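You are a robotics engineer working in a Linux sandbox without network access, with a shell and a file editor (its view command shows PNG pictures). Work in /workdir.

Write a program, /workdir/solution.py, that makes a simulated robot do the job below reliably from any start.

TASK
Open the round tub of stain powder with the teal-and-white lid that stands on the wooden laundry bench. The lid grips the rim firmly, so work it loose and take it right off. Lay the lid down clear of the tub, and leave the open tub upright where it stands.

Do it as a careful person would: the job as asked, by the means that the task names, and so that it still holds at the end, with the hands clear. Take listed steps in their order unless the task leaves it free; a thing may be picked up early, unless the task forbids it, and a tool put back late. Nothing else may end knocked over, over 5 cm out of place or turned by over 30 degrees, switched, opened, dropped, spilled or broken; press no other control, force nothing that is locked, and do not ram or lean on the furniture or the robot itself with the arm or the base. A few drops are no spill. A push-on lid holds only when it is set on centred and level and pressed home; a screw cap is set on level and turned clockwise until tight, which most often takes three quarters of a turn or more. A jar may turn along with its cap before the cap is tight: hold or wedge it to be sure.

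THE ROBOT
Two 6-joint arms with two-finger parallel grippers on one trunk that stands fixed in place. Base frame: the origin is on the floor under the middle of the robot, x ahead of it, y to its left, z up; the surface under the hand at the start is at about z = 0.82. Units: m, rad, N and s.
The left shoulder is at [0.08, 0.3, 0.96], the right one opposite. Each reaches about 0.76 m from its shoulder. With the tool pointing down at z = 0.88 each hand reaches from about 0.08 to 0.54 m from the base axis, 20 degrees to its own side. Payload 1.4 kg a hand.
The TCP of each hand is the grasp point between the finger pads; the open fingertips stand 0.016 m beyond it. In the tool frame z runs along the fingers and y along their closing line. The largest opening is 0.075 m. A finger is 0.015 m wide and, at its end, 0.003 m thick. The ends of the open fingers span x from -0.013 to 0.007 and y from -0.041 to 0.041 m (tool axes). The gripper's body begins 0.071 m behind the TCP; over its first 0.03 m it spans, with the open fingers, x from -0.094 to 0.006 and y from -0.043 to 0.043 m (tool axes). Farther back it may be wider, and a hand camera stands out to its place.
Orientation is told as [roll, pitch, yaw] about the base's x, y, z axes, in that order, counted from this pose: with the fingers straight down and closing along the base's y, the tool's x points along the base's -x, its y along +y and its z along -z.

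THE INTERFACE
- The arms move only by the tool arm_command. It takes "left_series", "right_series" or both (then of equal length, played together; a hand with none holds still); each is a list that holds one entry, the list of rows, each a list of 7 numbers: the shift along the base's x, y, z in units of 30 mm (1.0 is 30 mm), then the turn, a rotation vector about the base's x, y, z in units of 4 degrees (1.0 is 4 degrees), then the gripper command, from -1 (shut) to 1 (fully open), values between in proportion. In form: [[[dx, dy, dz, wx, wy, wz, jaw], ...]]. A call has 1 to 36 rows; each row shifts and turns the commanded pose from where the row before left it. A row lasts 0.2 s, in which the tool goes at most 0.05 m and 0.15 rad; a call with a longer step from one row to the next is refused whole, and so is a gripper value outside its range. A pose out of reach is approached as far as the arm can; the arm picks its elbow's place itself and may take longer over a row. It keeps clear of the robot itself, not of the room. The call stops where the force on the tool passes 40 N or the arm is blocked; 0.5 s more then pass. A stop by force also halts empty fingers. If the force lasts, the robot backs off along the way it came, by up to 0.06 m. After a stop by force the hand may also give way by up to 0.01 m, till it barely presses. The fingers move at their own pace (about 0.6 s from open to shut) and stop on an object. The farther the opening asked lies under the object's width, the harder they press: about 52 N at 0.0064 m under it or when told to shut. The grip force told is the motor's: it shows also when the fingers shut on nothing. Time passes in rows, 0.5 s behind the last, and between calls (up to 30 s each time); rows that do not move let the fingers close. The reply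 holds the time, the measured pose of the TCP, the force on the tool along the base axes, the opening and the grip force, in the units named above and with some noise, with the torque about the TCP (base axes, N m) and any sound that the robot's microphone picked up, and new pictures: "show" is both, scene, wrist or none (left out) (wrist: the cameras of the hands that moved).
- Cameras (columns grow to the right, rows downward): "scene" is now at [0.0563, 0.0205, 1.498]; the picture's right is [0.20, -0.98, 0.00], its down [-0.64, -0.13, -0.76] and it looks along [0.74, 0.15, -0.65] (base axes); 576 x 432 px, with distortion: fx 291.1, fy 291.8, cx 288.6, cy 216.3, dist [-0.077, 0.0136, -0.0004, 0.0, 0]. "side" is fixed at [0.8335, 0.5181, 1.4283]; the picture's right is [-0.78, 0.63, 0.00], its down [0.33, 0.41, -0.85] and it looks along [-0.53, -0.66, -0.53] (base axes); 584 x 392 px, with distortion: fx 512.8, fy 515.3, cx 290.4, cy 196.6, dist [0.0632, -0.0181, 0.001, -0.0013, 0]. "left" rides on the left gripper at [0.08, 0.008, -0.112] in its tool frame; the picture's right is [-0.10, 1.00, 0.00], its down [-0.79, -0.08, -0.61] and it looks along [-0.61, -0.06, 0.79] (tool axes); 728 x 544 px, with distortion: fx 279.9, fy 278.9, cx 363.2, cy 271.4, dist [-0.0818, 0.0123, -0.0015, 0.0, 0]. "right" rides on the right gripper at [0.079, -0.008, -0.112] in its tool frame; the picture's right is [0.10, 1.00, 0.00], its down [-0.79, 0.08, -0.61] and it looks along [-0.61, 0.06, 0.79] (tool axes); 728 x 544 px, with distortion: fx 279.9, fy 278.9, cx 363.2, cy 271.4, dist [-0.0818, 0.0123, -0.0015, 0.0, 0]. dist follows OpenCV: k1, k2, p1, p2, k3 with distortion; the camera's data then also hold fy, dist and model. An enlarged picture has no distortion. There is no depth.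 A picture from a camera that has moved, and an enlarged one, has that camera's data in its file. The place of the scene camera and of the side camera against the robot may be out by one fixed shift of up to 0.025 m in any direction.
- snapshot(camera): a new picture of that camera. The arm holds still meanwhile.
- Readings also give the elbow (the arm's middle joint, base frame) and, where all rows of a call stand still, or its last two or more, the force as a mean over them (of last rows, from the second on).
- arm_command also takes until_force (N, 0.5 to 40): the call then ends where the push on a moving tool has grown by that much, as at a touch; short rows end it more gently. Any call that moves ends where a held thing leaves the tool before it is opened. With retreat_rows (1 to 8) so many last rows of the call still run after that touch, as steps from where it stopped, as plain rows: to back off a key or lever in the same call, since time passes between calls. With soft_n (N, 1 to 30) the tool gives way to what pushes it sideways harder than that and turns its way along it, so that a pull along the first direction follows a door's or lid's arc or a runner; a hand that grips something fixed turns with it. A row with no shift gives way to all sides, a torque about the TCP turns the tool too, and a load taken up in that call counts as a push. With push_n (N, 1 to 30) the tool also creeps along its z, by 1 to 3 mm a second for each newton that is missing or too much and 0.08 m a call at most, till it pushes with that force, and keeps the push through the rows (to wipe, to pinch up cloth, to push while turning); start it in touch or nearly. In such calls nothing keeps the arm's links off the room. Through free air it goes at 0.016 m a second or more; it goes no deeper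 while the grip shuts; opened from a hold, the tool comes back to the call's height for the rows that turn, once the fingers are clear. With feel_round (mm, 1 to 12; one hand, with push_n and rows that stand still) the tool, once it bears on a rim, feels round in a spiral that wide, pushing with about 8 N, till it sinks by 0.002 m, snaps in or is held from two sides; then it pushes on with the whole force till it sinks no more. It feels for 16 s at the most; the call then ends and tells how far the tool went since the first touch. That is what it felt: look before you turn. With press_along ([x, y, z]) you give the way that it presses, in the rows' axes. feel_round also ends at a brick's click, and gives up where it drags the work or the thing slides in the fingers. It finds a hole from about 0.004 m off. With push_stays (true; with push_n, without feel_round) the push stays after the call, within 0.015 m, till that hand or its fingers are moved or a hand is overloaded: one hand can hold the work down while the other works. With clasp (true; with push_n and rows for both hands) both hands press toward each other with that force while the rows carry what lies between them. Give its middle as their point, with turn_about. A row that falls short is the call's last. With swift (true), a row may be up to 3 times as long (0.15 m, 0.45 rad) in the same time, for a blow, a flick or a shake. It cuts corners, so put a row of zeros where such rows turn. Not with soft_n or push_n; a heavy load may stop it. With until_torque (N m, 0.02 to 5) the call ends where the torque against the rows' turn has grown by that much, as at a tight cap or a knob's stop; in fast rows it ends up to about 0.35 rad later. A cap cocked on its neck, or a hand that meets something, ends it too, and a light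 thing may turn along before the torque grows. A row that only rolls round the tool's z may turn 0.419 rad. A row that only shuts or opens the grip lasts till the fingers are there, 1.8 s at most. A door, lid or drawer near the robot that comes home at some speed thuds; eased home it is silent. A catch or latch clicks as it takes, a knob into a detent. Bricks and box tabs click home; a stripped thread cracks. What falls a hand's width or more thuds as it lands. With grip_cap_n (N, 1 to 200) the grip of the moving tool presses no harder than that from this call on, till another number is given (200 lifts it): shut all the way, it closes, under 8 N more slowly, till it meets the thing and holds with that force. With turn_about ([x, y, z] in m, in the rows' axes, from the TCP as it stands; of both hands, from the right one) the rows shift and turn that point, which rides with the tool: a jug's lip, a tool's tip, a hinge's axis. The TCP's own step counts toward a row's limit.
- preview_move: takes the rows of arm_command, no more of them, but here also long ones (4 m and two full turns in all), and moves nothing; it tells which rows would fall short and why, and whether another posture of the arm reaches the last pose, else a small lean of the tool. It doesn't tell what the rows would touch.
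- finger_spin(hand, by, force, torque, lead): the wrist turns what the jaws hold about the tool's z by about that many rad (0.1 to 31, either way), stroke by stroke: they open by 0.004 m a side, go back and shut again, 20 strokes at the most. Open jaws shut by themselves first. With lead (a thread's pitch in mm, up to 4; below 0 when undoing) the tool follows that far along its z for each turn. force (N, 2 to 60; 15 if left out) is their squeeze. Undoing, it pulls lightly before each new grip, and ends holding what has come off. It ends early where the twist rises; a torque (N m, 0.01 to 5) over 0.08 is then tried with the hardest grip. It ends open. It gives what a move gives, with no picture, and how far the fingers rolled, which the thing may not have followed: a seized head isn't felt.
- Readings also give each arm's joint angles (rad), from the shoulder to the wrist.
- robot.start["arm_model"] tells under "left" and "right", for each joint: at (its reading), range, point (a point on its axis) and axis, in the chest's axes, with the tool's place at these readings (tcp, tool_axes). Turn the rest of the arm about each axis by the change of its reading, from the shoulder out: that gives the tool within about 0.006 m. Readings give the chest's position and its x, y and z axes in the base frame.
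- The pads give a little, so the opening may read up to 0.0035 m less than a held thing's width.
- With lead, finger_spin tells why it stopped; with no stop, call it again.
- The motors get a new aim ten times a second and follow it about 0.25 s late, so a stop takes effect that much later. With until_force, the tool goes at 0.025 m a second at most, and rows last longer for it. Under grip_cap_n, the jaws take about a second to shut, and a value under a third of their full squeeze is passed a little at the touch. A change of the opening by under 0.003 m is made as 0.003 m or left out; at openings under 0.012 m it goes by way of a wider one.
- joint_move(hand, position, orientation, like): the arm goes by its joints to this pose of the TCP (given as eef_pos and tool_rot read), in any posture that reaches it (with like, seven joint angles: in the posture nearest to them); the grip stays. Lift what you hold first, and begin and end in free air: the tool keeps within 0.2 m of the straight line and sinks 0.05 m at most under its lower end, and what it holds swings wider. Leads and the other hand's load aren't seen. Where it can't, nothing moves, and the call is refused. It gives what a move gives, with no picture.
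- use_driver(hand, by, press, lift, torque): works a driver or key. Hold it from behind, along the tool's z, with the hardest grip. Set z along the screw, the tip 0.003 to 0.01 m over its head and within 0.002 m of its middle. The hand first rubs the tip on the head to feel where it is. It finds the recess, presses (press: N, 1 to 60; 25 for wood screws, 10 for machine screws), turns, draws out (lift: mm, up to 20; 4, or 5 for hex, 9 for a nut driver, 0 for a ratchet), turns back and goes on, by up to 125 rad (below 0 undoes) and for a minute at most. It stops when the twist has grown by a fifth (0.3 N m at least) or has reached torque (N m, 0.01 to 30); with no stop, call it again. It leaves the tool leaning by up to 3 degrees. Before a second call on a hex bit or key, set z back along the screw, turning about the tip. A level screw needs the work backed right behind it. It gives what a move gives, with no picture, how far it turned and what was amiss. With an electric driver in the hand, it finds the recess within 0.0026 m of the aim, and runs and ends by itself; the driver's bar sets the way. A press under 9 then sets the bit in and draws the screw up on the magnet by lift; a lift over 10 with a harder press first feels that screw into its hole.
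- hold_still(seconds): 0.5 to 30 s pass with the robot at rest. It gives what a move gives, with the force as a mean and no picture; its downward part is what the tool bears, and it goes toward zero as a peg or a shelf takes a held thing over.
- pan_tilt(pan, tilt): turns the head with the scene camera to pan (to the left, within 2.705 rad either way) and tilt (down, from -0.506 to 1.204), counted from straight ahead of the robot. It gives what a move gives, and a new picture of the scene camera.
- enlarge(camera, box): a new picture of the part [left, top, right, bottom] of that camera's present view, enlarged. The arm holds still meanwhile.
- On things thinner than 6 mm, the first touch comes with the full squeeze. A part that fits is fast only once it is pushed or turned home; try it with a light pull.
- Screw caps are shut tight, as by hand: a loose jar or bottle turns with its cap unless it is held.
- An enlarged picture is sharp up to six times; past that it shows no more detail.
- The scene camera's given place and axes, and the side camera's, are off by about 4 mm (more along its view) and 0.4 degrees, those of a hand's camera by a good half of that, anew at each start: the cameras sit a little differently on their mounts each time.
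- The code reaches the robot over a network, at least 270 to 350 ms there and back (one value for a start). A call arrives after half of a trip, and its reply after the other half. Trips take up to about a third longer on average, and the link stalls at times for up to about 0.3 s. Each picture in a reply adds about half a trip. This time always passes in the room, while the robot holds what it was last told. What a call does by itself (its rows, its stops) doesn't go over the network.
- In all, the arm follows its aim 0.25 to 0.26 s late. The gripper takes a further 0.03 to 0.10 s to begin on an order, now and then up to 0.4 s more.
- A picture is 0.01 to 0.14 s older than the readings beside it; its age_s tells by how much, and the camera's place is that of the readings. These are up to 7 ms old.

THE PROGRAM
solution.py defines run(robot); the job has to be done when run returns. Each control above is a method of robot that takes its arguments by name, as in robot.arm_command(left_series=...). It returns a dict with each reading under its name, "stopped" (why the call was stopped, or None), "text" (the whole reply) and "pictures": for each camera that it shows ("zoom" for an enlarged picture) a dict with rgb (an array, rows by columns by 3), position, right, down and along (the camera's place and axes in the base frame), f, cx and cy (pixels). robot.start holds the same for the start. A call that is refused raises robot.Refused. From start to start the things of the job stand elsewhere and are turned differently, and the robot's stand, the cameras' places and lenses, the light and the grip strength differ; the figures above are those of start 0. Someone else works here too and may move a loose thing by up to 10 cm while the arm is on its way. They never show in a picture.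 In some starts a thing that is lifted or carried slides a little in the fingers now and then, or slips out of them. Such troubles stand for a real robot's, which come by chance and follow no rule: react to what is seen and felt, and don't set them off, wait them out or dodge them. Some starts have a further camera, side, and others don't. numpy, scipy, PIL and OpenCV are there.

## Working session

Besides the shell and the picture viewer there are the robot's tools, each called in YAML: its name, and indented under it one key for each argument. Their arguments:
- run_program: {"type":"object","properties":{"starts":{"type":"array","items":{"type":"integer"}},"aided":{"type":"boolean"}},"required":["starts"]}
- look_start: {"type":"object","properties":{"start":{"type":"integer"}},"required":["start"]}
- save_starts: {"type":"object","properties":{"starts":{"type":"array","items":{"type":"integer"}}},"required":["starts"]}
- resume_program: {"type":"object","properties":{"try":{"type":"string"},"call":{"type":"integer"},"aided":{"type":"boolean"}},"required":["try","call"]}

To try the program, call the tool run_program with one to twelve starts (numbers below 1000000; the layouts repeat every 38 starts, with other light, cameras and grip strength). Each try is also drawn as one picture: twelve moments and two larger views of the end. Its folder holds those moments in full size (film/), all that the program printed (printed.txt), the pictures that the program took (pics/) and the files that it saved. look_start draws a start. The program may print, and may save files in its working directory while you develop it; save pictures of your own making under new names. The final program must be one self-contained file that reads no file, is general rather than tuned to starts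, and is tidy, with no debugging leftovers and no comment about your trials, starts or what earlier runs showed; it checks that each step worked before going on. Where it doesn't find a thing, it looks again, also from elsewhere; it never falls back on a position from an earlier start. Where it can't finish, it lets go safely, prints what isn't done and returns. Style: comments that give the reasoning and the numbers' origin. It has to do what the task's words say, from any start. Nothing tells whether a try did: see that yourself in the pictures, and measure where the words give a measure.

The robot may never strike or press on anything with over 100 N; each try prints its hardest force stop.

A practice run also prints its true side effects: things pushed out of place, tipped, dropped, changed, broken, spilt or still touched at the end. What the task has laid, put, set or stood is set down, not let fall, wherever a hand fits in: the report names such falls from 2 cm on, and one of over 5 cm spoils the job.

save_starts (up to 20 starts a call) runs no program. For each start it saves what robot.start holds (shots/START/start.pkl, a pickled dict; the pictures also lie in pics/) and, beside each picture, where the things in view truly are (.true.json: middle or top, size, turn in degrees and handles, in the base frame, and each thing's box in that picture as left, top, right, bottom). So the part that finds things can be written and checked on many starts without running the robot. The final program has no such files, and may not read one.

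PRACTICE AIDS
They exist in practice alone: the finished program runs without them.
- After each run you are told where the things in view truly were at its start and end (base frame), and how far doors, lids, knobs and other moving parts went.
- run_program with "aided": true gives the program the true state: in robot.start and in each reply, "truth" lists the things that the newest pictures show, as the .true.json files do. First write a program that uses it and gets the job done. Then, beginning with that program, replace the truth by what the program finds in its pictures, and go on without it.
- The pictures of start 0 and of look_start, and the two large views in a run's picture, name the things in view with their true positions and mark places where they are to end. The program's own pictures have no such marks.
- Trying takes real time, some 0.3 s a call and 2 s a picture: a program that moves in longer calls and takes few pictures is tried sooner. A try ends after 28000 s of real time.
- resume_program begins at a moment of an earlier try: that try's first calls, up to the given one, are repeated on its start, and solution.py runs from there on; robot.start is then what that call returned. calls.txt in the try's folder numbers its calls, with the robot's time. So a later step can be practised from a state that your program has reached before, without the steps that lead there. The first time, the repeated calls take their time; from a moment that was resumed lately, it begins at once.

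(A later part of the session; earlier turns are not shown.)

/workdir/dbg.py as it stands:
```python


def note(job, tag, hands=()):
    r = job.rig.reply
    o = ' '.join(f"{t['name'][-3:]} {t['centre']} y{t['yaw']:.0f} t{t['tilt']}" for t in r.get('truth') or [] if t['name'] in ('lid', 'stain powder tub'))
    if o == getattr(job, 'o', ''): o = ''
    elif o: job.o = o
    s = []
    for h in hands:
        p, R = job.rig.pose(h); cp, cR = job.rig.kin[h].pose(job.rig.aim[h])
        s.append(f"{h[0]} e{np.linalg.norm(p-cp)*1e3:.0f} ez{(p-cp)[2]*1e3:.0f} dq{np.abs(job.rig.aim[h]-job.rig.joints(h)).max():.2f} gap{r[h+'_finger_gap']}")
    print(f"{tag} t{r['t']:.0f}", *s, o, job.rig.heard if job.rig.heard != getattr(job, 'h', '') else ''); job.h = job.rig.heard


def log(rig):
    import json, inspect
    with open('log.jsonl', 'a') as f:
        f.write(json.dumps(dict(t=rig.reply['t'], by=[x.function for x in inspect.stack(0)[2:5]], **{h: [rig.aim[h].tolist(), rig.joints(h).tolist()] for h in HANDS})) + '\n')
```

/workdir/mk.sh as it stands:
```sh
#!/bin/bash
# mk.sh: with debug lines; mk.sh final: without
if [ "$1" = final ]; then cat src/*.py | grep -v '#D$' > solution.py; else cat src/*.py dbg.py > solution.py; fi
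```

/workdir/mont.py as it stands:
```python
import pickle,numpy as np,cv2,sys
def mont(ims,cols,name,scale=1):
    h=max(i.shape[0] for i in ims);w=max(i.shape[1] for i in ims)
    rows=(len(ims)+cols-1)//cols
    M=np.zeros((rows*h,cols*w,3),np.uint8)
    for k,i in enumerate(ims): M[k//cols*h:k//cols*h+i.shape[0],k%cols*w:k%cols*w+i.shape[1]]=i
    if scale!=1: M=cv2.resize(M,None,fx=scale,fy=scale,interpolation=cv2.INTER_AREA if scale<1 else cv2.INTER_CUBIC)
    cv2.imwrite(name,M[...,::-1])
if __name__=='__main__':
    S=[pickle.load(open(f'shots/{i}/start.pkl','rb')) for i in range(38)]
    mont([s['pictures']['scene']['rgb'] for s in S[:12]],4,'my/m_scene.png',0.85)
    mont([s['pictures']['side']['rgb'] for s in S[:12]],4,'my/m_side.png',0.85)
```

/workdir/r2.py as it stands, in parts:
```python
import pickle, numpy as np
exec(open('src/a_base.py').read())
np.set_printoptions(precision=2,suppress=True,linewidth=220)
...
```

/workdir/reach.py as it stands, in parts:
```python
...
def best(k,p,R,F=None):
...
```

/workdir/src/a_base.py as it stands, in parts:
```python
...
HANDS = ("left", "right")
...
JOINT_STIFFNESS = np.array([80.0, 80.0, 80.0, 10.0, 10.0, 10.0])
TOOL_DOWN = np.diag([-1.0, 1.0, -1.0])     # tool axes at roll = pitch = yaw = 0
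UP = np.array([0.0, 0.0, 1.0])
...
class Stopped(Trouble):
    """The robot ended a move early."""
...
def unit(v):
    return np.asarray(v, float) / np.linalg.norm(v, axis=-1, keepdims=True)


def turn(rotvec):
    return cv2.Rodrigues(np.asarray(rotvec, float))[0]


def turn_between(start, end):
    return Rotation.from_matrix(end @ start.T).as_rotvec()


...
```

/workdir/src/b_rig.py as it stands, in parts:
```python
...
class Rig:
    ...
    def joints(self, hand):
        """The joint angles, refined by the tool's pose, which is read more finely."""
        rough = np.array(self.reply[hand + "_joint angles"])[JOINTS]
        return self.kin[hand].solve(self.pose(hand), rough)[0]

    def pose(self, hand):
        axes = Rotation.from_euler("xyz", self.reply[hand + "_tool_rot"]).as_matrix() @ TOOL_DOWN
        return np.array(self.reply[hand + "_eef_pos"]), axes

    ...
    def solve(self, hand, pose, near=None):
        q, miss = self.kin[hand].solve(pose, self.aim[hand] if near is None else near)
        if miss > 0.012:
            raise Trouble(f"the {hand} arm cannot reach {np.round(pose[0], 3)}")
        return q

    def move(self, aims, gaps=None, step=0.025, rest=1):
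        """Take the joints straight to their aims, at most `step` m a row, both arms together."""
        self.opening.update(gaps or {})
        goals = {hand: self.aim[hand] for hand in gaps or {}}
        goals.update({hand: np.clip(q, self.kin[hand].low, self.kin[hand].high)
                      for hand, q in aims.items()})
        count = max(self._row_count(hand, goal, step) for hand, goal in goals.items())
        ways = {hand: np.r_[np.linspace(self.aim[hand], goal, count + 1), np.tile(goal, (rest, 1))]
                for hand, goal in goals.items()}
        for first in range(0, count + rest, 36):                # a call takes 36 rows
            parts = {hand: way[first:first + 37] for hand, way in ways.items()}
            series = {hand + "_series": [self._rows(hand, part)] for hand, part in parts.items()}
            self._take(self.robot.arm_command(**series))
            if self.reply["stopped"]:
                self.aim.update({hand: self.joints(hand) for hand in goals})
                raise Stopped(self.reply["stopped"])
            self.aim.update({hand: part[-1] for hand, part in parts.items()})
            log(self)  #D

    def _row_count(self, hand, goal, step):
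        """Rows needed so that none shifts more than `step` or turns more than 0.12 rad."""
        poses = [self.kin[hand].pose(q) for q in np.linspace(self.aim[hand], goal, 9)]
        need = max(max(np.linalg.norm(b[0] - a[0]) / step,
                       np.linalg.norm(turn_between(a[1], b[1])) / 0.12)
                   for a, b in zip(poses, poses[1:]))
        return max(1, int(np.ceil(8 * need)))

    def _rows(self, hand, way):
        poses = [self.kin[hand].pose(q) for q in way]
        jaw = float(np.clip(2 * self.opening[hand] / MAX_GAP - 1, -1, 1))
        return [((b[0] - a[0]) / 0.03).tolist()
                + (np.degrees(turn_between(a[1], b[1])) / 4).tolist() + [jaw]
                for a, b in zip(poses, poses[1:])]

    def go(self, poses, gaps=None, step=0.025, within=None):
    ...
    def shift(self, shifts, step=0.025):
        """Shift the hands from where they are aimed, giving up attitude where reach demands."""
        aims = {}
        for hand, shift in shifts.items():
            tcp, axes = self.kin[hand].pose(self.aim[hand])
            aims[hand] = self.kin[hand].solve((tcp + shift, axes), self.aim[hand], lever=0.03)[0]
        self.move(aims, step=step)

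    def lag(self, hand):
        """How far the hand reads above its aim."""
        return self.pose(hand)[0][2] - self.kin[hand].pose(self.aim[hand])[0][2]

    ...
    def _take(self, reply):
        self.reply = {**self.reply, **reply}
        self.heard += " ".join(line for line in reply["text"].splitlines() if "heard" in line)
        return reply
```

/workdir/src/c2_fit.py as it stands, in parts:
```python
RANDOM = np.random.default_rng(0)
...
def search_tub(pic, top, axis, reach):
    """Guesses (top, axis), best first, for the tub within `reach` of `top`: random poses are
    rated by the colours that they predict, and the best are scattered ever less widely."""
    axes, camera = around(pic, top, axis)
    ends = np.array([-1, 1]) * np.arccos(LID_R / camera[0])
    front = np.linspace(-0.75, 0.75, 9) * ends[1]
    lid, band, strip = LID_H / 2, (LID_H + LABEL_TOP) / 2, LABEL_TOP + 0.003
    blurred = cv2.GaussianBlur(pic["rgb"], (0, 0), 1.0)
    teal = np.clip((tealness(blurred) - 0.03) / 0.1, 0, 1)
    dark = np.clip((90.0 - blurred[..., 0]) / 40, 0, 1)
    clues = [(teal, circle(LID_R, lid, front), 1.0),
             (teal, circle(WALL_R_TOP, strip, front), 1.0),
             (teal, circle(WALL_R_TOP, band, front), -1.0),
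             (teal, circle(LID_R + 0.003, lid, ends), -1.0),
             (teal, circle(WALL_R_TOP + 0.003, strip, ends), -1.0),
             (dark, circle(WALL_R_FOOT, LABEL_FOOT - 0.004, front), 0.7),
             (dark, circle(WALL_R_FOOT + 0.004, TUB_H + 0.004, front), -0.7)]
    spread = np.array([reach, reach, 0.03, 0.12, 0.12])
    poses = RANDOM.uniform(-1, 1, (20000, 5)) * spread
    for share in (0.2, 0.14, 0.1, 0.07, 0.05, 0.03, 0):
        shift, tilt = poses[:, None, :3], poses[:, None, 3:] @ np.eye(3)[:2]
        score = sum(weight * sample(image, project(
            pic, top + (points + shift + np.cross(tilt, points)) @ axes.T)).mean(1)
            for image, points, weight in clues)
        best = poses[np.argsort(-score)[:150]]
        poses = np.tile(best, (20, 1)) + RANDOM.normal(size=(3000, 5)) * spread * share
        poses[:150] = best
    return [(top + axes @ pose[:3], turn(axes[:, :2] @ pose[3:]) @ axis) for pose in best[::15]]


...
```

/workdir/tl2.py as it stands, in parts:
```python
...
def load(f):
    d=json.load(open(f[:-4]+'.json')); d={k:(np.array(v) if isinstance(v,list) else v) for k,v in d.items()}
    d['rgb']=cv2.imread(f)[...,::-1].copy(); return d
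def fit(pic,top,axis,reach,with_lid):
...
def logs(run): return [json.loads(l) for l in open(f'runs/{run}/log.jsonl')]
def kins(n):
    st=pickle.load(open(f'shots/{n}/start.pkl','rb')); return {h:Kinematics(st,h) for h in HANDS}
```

View /workdir/my/v.png

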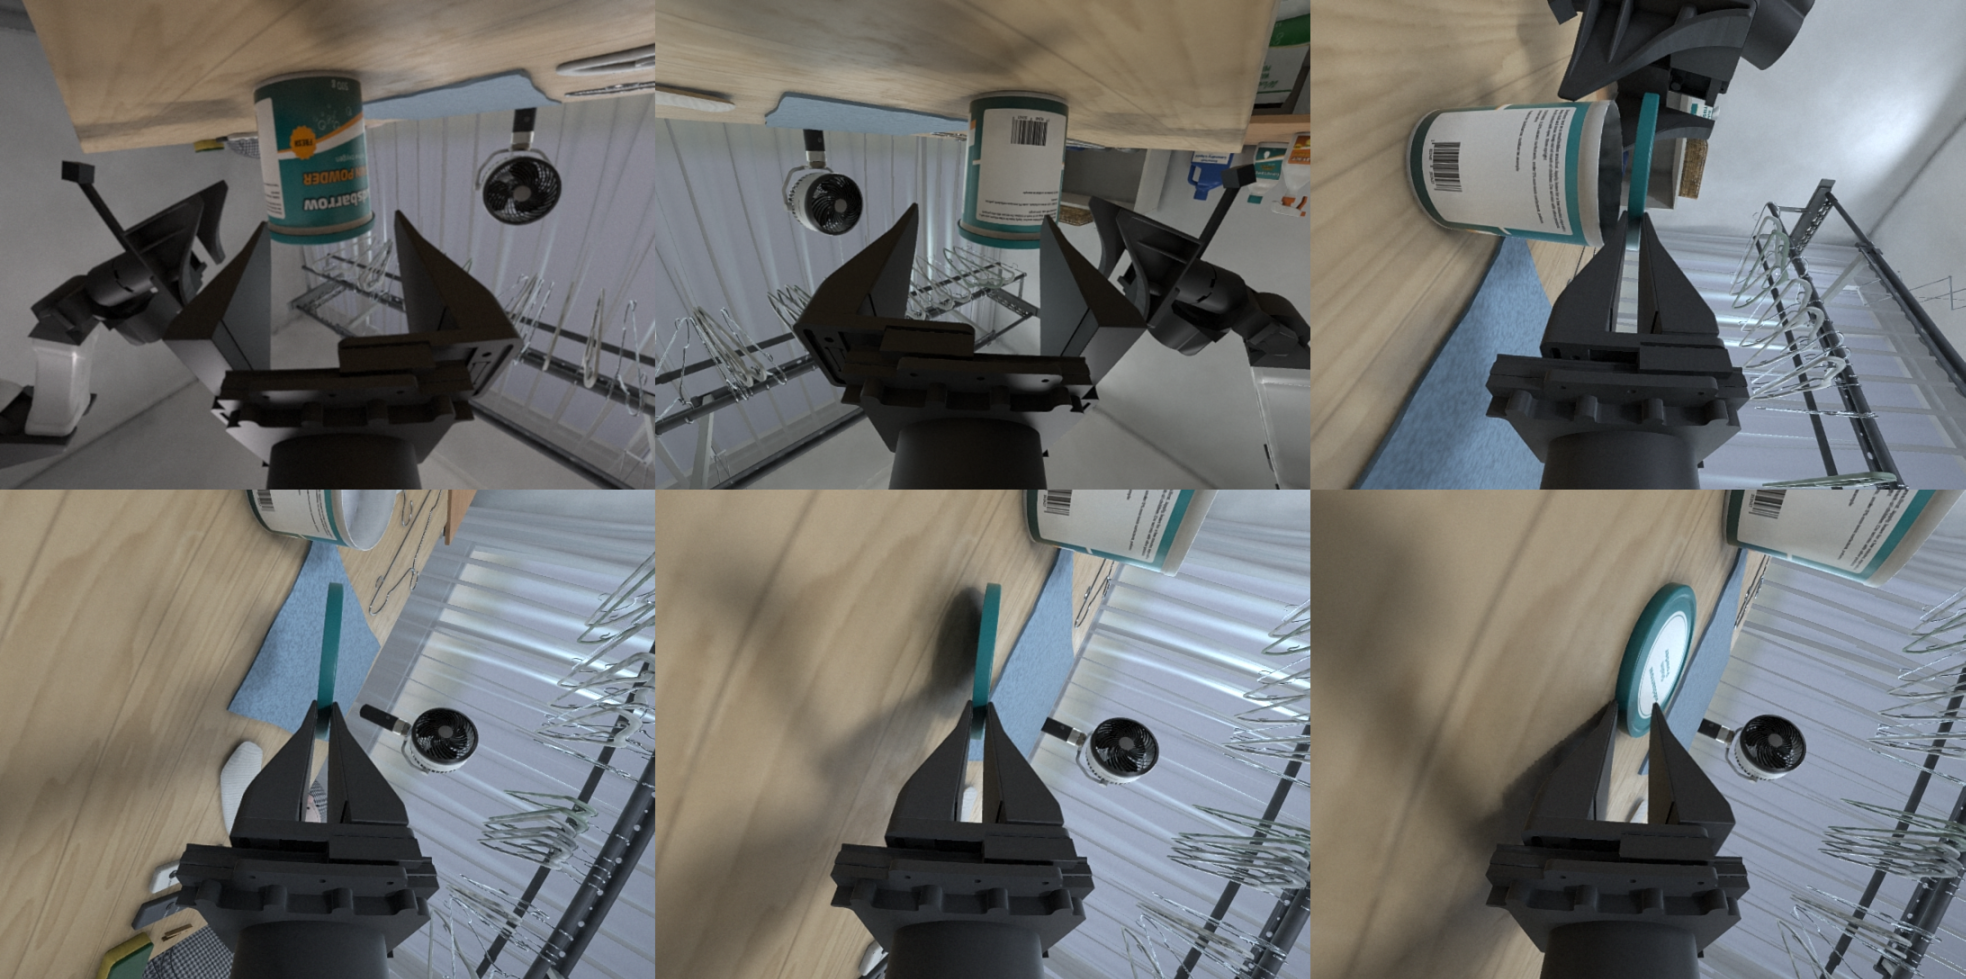

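View /workdir/runs/024_start11/film.png

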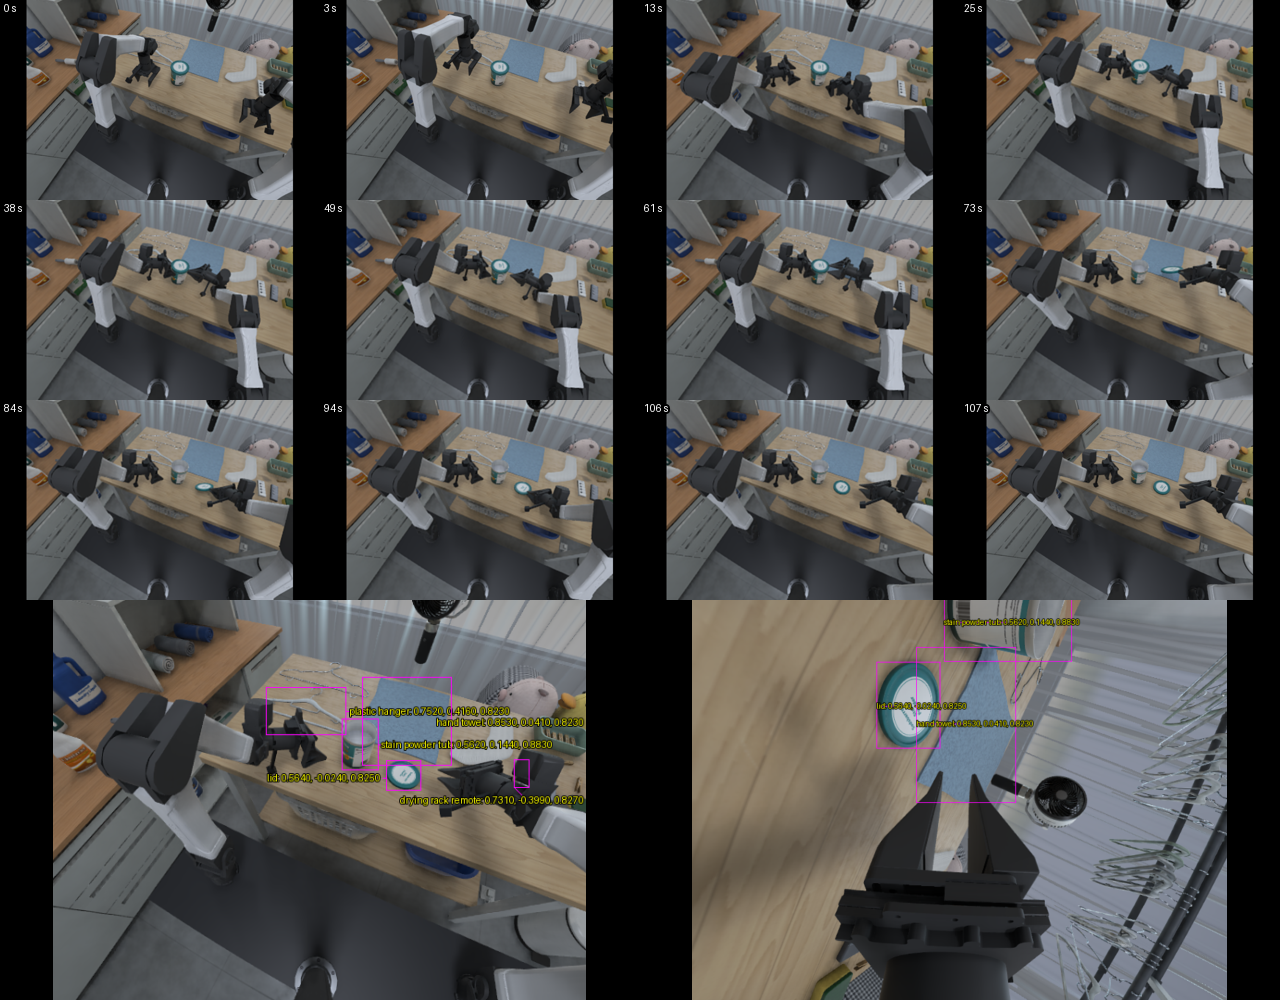

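```bash
cd /workdir && cat > t7.py <<'E'
from tl2 import *
K=kins(11);L=logs('024_start11')
for l in L[-22:]:
    a,q=map(np.array,l['right']); p,R=K['right'].pose(q); pa,Ra=K['right'].pose(a)
    print(f"{l['t']:.0f}",l['by'][1],q.round(2),((a-q)*1e3).round(0),p.round(3),((p-pa)*1e3).round(0),np.degrees(turn_between(Ra,R)).round(1))
print(K['right'].low,K['right'].high)
E
python3 t7.py
```

```text
64 run [ 0.37  1.1   1.15 -0.6   0.46  1.52] [23.  6. -4.  3. 20.  6.] [0.549 0.072 0.958] [  5. -12.   3.] [ 0.2 -0.6 -0.2]
65 run [ 0.37  1.1   1.15 -0.59  0.46  1.52] [ 8.  5.  0.  3. 11.  6.] [0.549 0.071 0.958] [ 1. -4.  3.] [ 0.2 -0.8  0.2]
67 lift [ 0.38  1.06  1.13 -0.5   0.46  1.52] [  3. -23.  -2.   2.   7.   5.] [0.548 0.074 0.98 ] [  0.  -2. -14.] [-0.5  1.   0.3]
69 lay [ 0.38  1.03  1.12 -0.46  0.46  1.52] [  3. -21.  -6.   3.   7.   6.] [0.548 0.074 0.995] [  0.  -2. -14.] [-0.5  1.   0.3]
73 run [0.27 0.22 1.74 0.23 1.2  1.34] [ -4. -16.   4.  13.   8.  -7.] [ 0.511 -0.071  1.051] [ 2.  4. -3.] [0.5 0.2 0.4]
76 lay [ 0.27  0.31  2.03 -0.16  1.2   1.34] [-3.  8.  5. -7.  4. -6.] [ 0.504 -0.075  0.955] [-1.  2.  5.] [ 0.4 -0.1  0.2]
78 lay [ 0.27  0.36  2.07 -0.25  1.2   1.34] [-3.  9.  6. -8.  5. -6.] [ 0.505 -0.075  0.931] [-0.  2.  5.] [ 0.5 -0.2  0.2]
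80 sink [ 0.27  0.38  2.08 -0.28  1.2   1.34] [-2.  8.  3. -5.  6. -7.] [ 0.504 -0.075  0.923] [-1.  2.  5.] [ 0.5 -0.1  0.2]
82 sink [ 0.26  0.4   2.09 -0.31  1.2   1.33] [ -1.   9.   6. -11.   4.  -5.] [ 0.505 -0.076  0.915] [0. 1. 5.] [ 0.4 -0.1  0.1]
84 sink [ 0.26  0.42  2.1  -0.34  1.2   1.34] [-1.  8.  4. -5.  4. -6.] [ 0.505 -0.076  0.907] [0. 1. 5.] [ 0.5 -0.2  0.1]
85 sink [ 0.26  0.43  2.11 -0.38  1.2   1.33] [-1. 14.  7.  8.  6. -5.] [ 0.508 -0.075  0.905] [ 3.  2. 11.] [ 0.8 -1.4  0.2]
87 sink [ 0.26  0.45  2.11 -0.43  1.19  1.34] [-1. 16.  9. 21. 10. -7.] [ 0.51  -0.074  0.901] [ 5.  3. 15.] [ 1.3 -2.3  0.4]
89 sink [ 0.26  0.47  2.12 -0.47  1.19  1.34] [ 1. 20. 11. 31. 19. -9.] [ 0.512 -0.073  0.898] [ 7.  4. 20.] [ 1.8 -3.   0.6]
91 run [ 0.26  0.47  2.12 -0.47  1.18  1.34] [ 1. 23. 12. 32. 21. -7.] [ 0.512 -0.073  0.9  ] [ 7.  5. 22.] [ 1.9 -3.3  0.8]
93 sink [ 0.26  0.53  2.16 -0.57  1.18  1.34] [  6. -10. -29. 105.  21.  -7.] [ 0.507 -0.077  0.875] [2. 1. 5.] [ 1.9 -3.2  0.5]
94 sink [ 0.26  0.55  2.17 -0.6   1.18  1.34] [  5. -13. -32. 111.  20.  -8.] [ 0.506 -0.077  0.866] [1. 1. 4.] [ 1.9 -3.3  0.4]
96 sink [ 0.26  0.58  2.17 -0.63  1.18  1.34] [  6. -15. -31. 110.  20.  -7.] [ 0.506 -0.077  0.857] [1. 0. 3.] [ 1.8 -3.1  0.4]
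98 sink [ 0.26  0.6   2.17 -0.67  1.18  1.34] [  6. -13. -29. 130.  23.  -8.] [ 0.508 -0.076  0.854] [4. 1. 8.] [ 2.3 -4.4  0.5]
99 sink [ 0.26  0.62  2.17 -0.73  1.18  1.34] [  6.  -8. -29. 155.  24. -10.] [ 0.512 -0.075  0.854] [ 7.  3. 16.] [ 2.8 -6.1  0.6]
101 sink [ 0.26  0.64  2.17 -0.77  1.17  1.34] [  7.   2. -29. 169.  31. -12.] [ 0.514 -0.074  0.854] [ 9.  3. 24.] [ 3.5 -7.2  0.8]
104 lay [ 0.2   0.55  2.34 -0.82  1.14  1.31] [  3. -41. -14. 189.  23. -17.] [ 0.482 -0.102  0.854] [11.  4. 12.] [ 2.9 -6.8  0.5]
106 lay [ 0.2   0.09  2.15 -0.09  1.14  1.3 ] [  5.  -5. -74. 129.  21. -12.] [ 0.469 -0.106  0.994] [-1.  1. -8.] [ 1.7 -2.3  0.4]
[-2.58309 -1.53589  0.03491 -1.53589  0.03491 -2.05949] [3.01942 2.05949 3.05433 1.53589 3.10669 2.05949]
```

```bash
cd /workdir && cat -n runs/024_start11/calls.txt | sed -n 52,62p | cut -f2 | tr '\n' ';'; cp solution.py my/sol024.py; cat > solution.py <<'E'
def run(robot):
    def show(r):
        print([l for l in r['text'].splitlines() if not l.startswith(('left_','chest','head','right_j','right_e')) or l.startswith('right_eef')])
    show(robot.start)
    j=2*0.02/0.075-1
    show(robot.arm_command(right_series=[[[0,0,0,0,0,0,j]]*4]))
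    show(robot.arm_command(right_series=[[[0,0,0,0,0,0,j]]*4]))
    show(robot.arm_command(right_series=[[[0,0,-0.133,0,0,0,j]]*2+[[0,0,0,0,0,0,j]]]))
    show(robot.arm_command(right_series=[[[0,0,0.5,0,0,0,j]]*4+[[0,0,0,0,0,0,j]]]))
E
```

```text
52 82.0 s arm_command;53 83.7 s arm_command;54 85.3 s arm_command;55 87.0 s arm_command;56 88.6 s arm_command;57 89.0 s snapshot;58 90.6 s arm_command;59 90.9 s snapshot;60 92.8 s arm_command;61 94.4 s arm_command;62 96.1 s arm_command;
```

resume_program:
  try: "024_start11"
  call: 56

```text
start 11: the program ran to its end; ended at 95 s after 4 calls; force stops 0; side effects: none; picture: runs/025_start11/film.png
truly, at the start (base frame, m): stain powder tub middle [0.549, 0.14, 0.883], turned -160.0 degrees; lid middle [0.549, 0.14, 0.944], turned -160.0 degrees; rack light button middle [0.69, -0.395, 0.836], slid to -0.0 (shut 0.0, open 0.002); rack down button middle [0.714, -0.393, 0.836], slid to -0.0 (shut 0.0, open 0.002); plastic hanger middle [0.752, 0.416, 0.823], turned -89.0 degrees; drying rack remote middle [0.731, -0.399, 0.827], turned -85.0 degrees; rack stop button middle [0.739, -0.39, 0.836], slid to -0.0 (shut 0.0, open 0.002); fan swing button middle [0.717, -0.475, 0.836], slid to -0.0 (shut 0.0, open 0.002); rack up button middle [0.764, -0.388, 0.836], slid to -0.0 (shut 0.0, open 0.002); fan remote middle [0.733, -0.484, 0.827], turned -94.0 degrees; fan speed button middle [0.742, -0.477, 0.836], slid to -0.0 (shut 0.0, open 0.002); sponge middle [0.675, -0.585, 0.836]; fan remote power button middle [0.767, -0.478, 0.836], slid to -0.0 (shut 0.0, open 0.002)
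truly, at the end (base frame, m): stain powder tub middle [0.562, 0.144, 0.883], turned -150.0 degrees; lid middle [0.554, -0.032, 0.825], turned 166.0 degrees; plastic hanger middle [0.752, 0.416, 0.823], turned -89.0 degrees; hand towel middle [0.853, 0.041, 0.823], its own corners [[0.64, 0.188, 0.824], [0.654, -0.113, 0.823], [1.057, -0.099, 0.824], [1.043, 0.202, 0.824]], 100% lying open; rack light button middle [0.69, -0.395, 0.836], slid to -0.0 (shut 0.0, open 0.002); rack down button middle [0.714, -0.393, 0.836], slid to -0.0 (shut 0.0, open 0.002); rack stop button middle [0.739, -0.39, 0.836], slid to -0.0 (shut 0.0, open 0.002); drying rack remote middle [0.731, -0.399, 0.827], turned -85.0 degrees; rack up button middle [0.764, -0.388, 0.836], slid to -0.0 (shut 0.0, open 0.002); sock middle [0.858, -0.279, 0.825], its own corners (two of the hem, then the upper outer ends) [[0.712, -0.152, 0.829], [0.793, -0.342, 0.822], [1.04, -0.36, 0.823], [1.038, -0.28, 0.825]], the middle of its top edge [0.81, -0.259, 0.822], 100% lying open
truly, parts that move: rack light button slides from 0 (shut) to 2 (open) mm: -0 at the start, -0 to -0 on the way, -0 at the end; rack down button slides from 0 (shut) to 2 (open) mm: -0 at the start, -0 to -0 on the way, -0 at the end; rack stop button slides from 0 (shut) to 2 (open) mm: -0 at the start, -0 to -0 on the way, -0 at the end; fan swing button slides from 0 (shut) to 2 (open) mm: -0 at the start, -0 to -0 on the way, -0 at the end; rack up button slides from 0 (shut) to 2 (open) mm: -0 at the start, -0 to -0 on the way, -0 at the end; fan speed button slides from 0 (shut) to 2 (open) mm: -0 at the start, -0 to -0 on the way, -0 at the end; fan remote power button slides from 0 (shut) to 2 (open) mm: -0 at the start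, -0 to -0 on the way, -0 at the end
['t: 88.6', 'right_eef_pos: [0.5116, -0.0736, 0.8981]', 'right_tool_rot: [1.063, -0.005, -0.862]', 'right_contact_force: [-1.6, -1.0, 4.1]', 'right_wrist_torque: [0.1, -0.04, -0.01]', 'right_finger_gap: 0.0083', 'right_grasp_force: 52.8', "right joints allow a turn about the tool's z of: [0.698, -3.491]"]
['t: 90.3', 'right_eef_pos: [0.5118, -0.073, 0.8999]', 'right_tool_rot: [1.07, -0.007, -0.858]', 'right_contact_force: [0.1, -0.3, -0.9]', 'right_mean force: [-0.27, -0.21, -0.36]', 'right_wrist_torque: [0.04, -0.08, 0.01]', 'right_finger_gap: 0.0203', 'right_grasp_force: 0.0', "right hand out of reach, approached as far as the arm can: row 1 (row 1: the arm can't take that pose from this posture; short by 0.0 m and 0.052 rad)", "right joints allow a turn about the tool's z of: [0.698, -3.491]"]
['t: 91.9', 'right_eef_pos: [0.5118, -0.073, 0.8999]', 'right_tool_rot: [1.07, -0.007, -0.858]', 'right_contact_force: [0.0, 0.0, 0.1]', 'right_mean force: [-0.06, -0.09, -0.01]', 'right_wrist_torque: [0.03, -0.05, -0.01]', 'right_finger_gap: 0.0203', 'right_grasp_force: 0.1', "right joints allow a turn about the tool's z of: [0.698, -3.491]"]
['t: 93.3', 'right_eef_pos: [0.5067, -0.0759, 0.8748]', 'right_tool_rot: [1.07, -0.007, -0.862]', 'right_contact_force: [0.0, 0.7, 1.3]', 'right_wrist_torque: [-0.02, 0.07, -0.06]', 'right_finger_gap: 0.0203', 'right_grasp_force: 0.0', "right joints allow a turn about the tool's z of: [0.698, -3.491]"]
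['t: 95.2', 'right_eef_pos: [0.5035, -0.0783, 0.9217]', 'right_tool_rot: [1.049, 0.002, -0.864]', 'right_contact_force: [0.9, 1.0, -2.6]', 'right_wrist_torque: [-0.02, -0.03, -0.04]', 'right_finger_gap: 0.0203', 'right_grasp_force: 0.0', "right joints allow a turn about the tool's z of: [0.698, -3.491]"]
```

```bash
cd /workdir && python3 - <<'E'
s=open('src/b_rig.py').read()
a=s.index('    def move(self'); b=s.index('    def _rows(self')
s=s[:a]+'''    def move(self, aims, gaps=None, step=0.025, rest=1):
        """Go to these joint angles, at most `step` m a row, both arms together."""
        self.opening.update(gaps or {})
        goals = {hand: self.aim[hand] for hand in gaps or {}}
        goals.update({hand: np.clip(q, self.kin[hand].low, self.kin[hand].high)
                      for hand, q in aims.items()})
        count = max(self._row_count(hand, goal, step) for hand, goal in goals.items())
        ways = {hand: self._way(hand, goal, count) + [goal] * rest for hand, goal in goals.items()}
        for first in range(0, count + rest, 36):                # a call takes 36 rows
            parts = {hand: way[first:first + 37] for hand, way in ways.items()}
            series = {hand + "_series": [self._rows(hand, part)] for hand, part in parts.items()}
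            self._take(self.robot.arm_command(**series))
            if self.reply["stopped"]:
                self.aim.update({hand: self.joints(hand) for hand in goals})
                raise Stopped(self.reply["stopped"])
            self.aim.update({hand: part[-1] for hand, part in parts.items()})
            log(self)  #D

    def _way(self, hand, goal, count):
        """Joint angles, row by row. The TCP keeps to a straight line; the attitude follows the
        joints' own straight way, which stays within their ranges."""
        kin, way = self.kin[hand], np.linspace(self.aim[hand], goal, count + 1)
        line = np.linspace(kin.pose(way[0])[0], kin.pose(goal)[0], count + 1)
        return [kin.solve((tcp, kin.pose(q)[1]), q, LOOSE_LEVER)[0] for q, tcp in zip(way, line)]

    def _row_count(self, hand, goal, step):
        """Rows needed so that none shifts more than `step` or turns more than 0.11 rad."""
        poses = [self.kin[hand].pose(q) for q in self._way(hand, goal, 8)]
        need = max(max(np.linalg.norm(b[0] - a[0]) / step,
                       np.linalg.norm(turn_between(a[1], b[1])) / 0.11)
                   for a, b in zip(poses, poses[1:]))
        return max(1, int(np.ceil(8 * need - 0.05)))

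'''+s[b:]
s=s.replace('''        q, miss = self.kin[hand].solve(pose, self.aim[hand] if near is None else near)
        if miss > 0.012:
''','''        """Joint angles for this pose. At a joint's end the attitude gives way, not the place."""
        q = self.kin[hand].solve(pose, self.aim[hand] if near is None else near)[0]
        q, miss = self.kin[hand].solve(pose, q, LOOSE_LEVER)
        if miss > 0.008:
''')
s=s.replace('''        """Shift the hands from where they are aimed, giving up attitude where reach demands."""''','''        """Shift the hands from where they are aimed, as far as they reach."""''')
s=s.replace("self.aim[hand], lever=0.03)[0]","self.aim[hand], LOOSE_LEVER)[0]")
s=s.replace('''    def lag(self, hand):''','''    def relax(self, *hands):
        """Aim these hands at where they are, so that they press on nothing."""
        self.move({hand: self.joints(hand) for hand in hands}, step=0.012)

    def lag(self, hand):''')
open('src/b_rig.py','w').write(s)

s=open('src/a_base.py').read()
s=s.replace("TOOL_DOWN =","LOOSE_LEVER = 0.03    # weighs a turn against a shift where the place matters more\nTOOL_DOWN =",1)
open('src/a_base.py','w').write(s)

s=open('src/c2_fit.py').read()
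s=s.replace('''    poses = RANDOM.uniform(-1, 1, (20000, 5)) * spread
''','''    poses, guesses = RANDOM.uniform(-1, 1, (20000, 5)) * spread, [np.zeros(5)]
''').replace('''        poses[:150] = best
    return [(top + axes @ pose[:3], turn(axes[:, :2] @ pose[3:]) @ axis) for pose in best[::15]]''','''        poses[:150] = best
        guesses.extend(best[RANDOM.integers(0, 40, 4)])
    return [(top + axes @ pose[:3], turn(axes[:, :2] @ pose[3:]) @ axis) for pose in guesses]''')
s=s.replace('''Guesses (top, axis), best first, for the tub within `reach` of `top`: random poses are
    rated by the colours that they predict, and the best are scattered ever less widely."""''','''Guesses (top, axis) for the tub within `reach` of `top`: random poses are rated by the
    colours that they predict, and the best are scattered ever less widely. Every round gives
    some, as the last ones may all have taken the tub's shadow for its foot."""''')
open('src/c2_fit.py','w').write(s)
E
./mk.sh; cat > t8.py <<'E'
from tl2 import *
import time
rng=np.random.default_rng(1)
for run,hand,top in (('024_start28','left',[.45,-.012,.954]),):
  top=np.array(top)
  for f in ['030','031','032']:
    p=load(f'runs/{run}/pics/{f}_{hand}.png'); out=[]
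    for k in range(6):
        t=time.time(); r=fit(p,np.array([0.4499,-0.0207,0.9579]),unit([-0.041,-0.062,0.997]),0.015+0.01*(k%3),True); out.append(f'{min(r[2]):.2f}/{r[1][1]:.2f}')
    print(f,out,time.time()-t)
E
python3 t8.py
```

```text
030 ['0.72/-0.15', '0.72/-0.15', '0.72/-0.15', '0.32/-0.14', '0.72/-0.15', '0.72/-0.15'] 0.4655299186706543
031 ['0.68/-0.15', '0.48/-0.14', '0.68/-0.15', '0.68/-0.15', '0.68/-0.15', '0.68/-0.15'] 0.47803425788879395
032 ['0.32/-0.14', '0.72/-0.15', '0.72/-0.15', '0.32/-0.15', '0.72/-0.15', '0.72/-0.15'] 0.5027000904083252
```

```bash
cd /workdir && cat > t9.py <<'E'
from tl2 import *
import os,re
# regression set: hand pictures with a good fit
out=[]
for d in sorted(glob.glob('runs/0[12]*_start*')):
    if int(d[5:8])<14: continue
    n=int(d.split('start')[1]); 
    tj=glob.glob(f'shots/{n%38}/pics/*scene*.true.json')
    T=json.load(open(tj[0])); T=T if isinstance(T,list) else T.get('things',T)
    c=[t for t in T if t['name']=='lid'][0]['centre']
    for hand in HANDS:
        top=np.array([c[0],c[1],.952]);axis=UP
        fs=sorted(glob.glob(f'{d}/pics/0*_{hand}.png'))[1:]
        for f in fs[:2]+fs[2::4][:3]:
            p=load(f)
            if np.linalg.norm(np.cross(p['position']-top,axis))<0.12: continue
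            r=fit(p,top,axis,0.035,False)
            if min(r[2])<0.55: r=fit(p,top,axis,0.035,False)
            if min(r[2])>0.55: top,axis=r[:2]; out.append((f,top,axis))
            else: print('no',f,np.round(r[2],2))
pickle.dump(out,open('my/reg.pkl','wb')); print(len(out))
E
time python3 t9.py
```

```text
no runs/019_start0/pics/005_left.png [1.   1.   0.39]
no runs/019_start0/pics/026_left.png [0.72 1.   0.47]
no runs/020_start0/pics/009_left.png [1.   1.   0.42]
no runs/023_start0/pics/067_right.png [0.44 0.28 0.44]
no runs/024_start0/pics/016_left.png [0.84 0.92 0.53]
133
real	1m20.674s
user	1m17.059s
sys	0m4.711s
```

```bash
cd /workdir && cat > t10.py <<'E'
from tl2 import *
ims=[]
for f,c in(('019_start0/pics/005_left',(.527,.076)),('020_start0/pics/009_left',(.527,.076)),('024_start0/pics/016_left',(.54,.096)),('019_start0/pics/026_left',(.527,.076))):
    r=fit(load(f'runs/{f}.png'),np.array([*c,.952]),UP,0.035,True); print(np.round(r[2],2)); ims.append(cv2.resize(r[3],(480,600)))
mont(ims,4,'my/v.png',1)
E
python3 t10.py
```

```text
[1.   1.   0.39 1.  ]
[1.   1.   0.42 1.  ]
[0.84 1.   0.44 0.72]
[0.72 1.   0.47 0.8 ]
```

View /workdir/my/v.png

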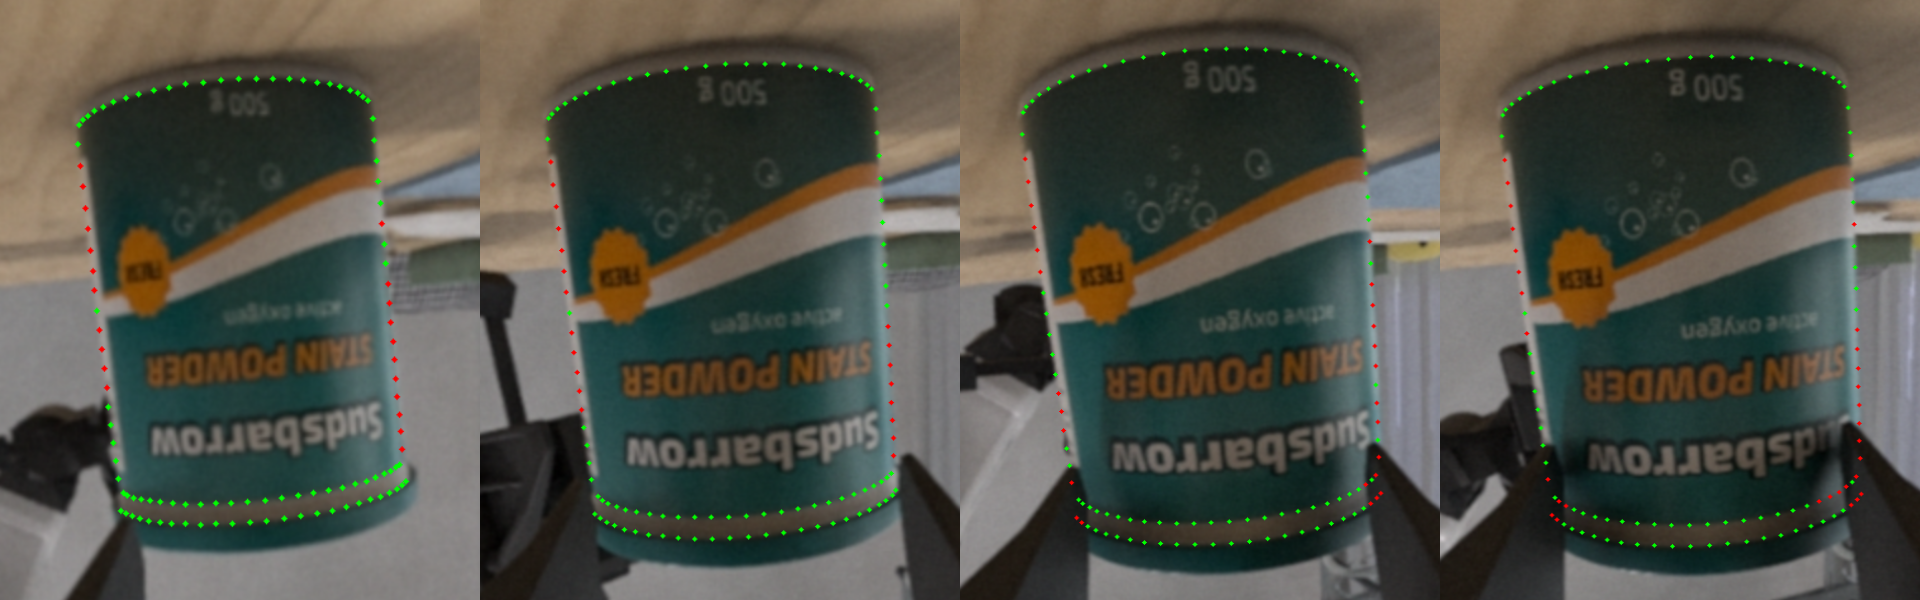

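```bash
cd /workdir && python3 - <<'E'
s=open('src/c2_fit.py').read()
s=s.replace('''    dark = np.clip((90.0 - blurred[..., 0]) / 40, 0, 1)
''','''    # The label's foot mirrors the bench and is dull green; shadow on wood is as dark, but red.
    red, green = blurred[..., 0].astype(np.float32), blurred[..., 1]
    dark = np.clip((90 - red) / 40, 0, 1) * np.clip((green / (red + 5) - 0.72) / 0.15, 0, 1)
''')
open('src/c2_fit.py','w').write(s)
E
./mk.sh; cat > t11.py <<'E'
from tl2 import *
from multiprocessing import Pool
R=pickle.load(open('my/reg.pkl','rb'))+[(f'runs/024_start28/pics/{f}_left.png',None,None) for f in('030','031','032')]*3
def one(i):
    rng=np.random.default_rng(i); S.RANDOM=rng
    f,top,axis=R[i]; p=load(f)
    if top is None: top,axis=fit(p,np.array([0.448,-0.028,0.962]),unit([-0.05,-0.15,0.99]),0.005,True)[:2]
    out=[]
    for reach,wl in((0.045,True),(0.02,False),(0.02,True)):
        t0=top+rng.uniform(-1,1,3)*[reach*.65,reach*.65,0.02]; a0=unit(axis+np.r_[rng.uniform(-.08,.08,2),0])
        r=fit(p,t0,a0,reach,wl); out.append((f,reach,wl,np.linalg.norm(r[0]-top),np.round(r[2],2)))
    return out
if __name__=='__main__':
    cv2.setNumThreads(1)
    res=sum(Pool(2).map(one,range(len(R))),[])
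    good=[r for r in res if r[3]<0.003]; print(len(res),len(good))
    print('right fits, low percentiles', np.percentile([r[4][:3] for r in good],[0,1,5,50],axis=0).round(2).tolist(), np.percentile([r[4][3] for r in good if r[2]],[0,2,5,10,50]))
    for r in res:
        if r[3]>=0.003: print(r[0][5:],r[1],r[2],round(r[3]*1e3,1),r[4])
E
time OMP_NUM_THREADS=1 OPENBLAS_NUM_THREADS=1 python3 t11.py
```

```text
426 421
right fits, low percentiles [[0.2, 0.8, 0.42], [0.64, 0.88, 0.47], [0.68, 0.96, 0.61], [0.92, 1.0, 0.89]] [0.   0.08 0.68 0.72 0.88]
017_start1/pics/006_right.png 0.045 True 15.4 [1.   1.   0.92 1.  ]
017_start1/pics/006_right.png 0.02 True 15.4 [1.   1.   0.92 1.  ]
018_start1/pics/006_right.png 0.045 True 15.0 [1.   1.   0.92 1.  ]
018_start1/pics/006_right.png 0.02 True 15.0 [1.   1.   0.92 1.  ]
024_start11/pics/054_right.png 0.02 True 8.8 [0.72 0.6  0.97 0.8 ]
real	1m57.616s
user	3m34.580s
sys	0m13.564s
```

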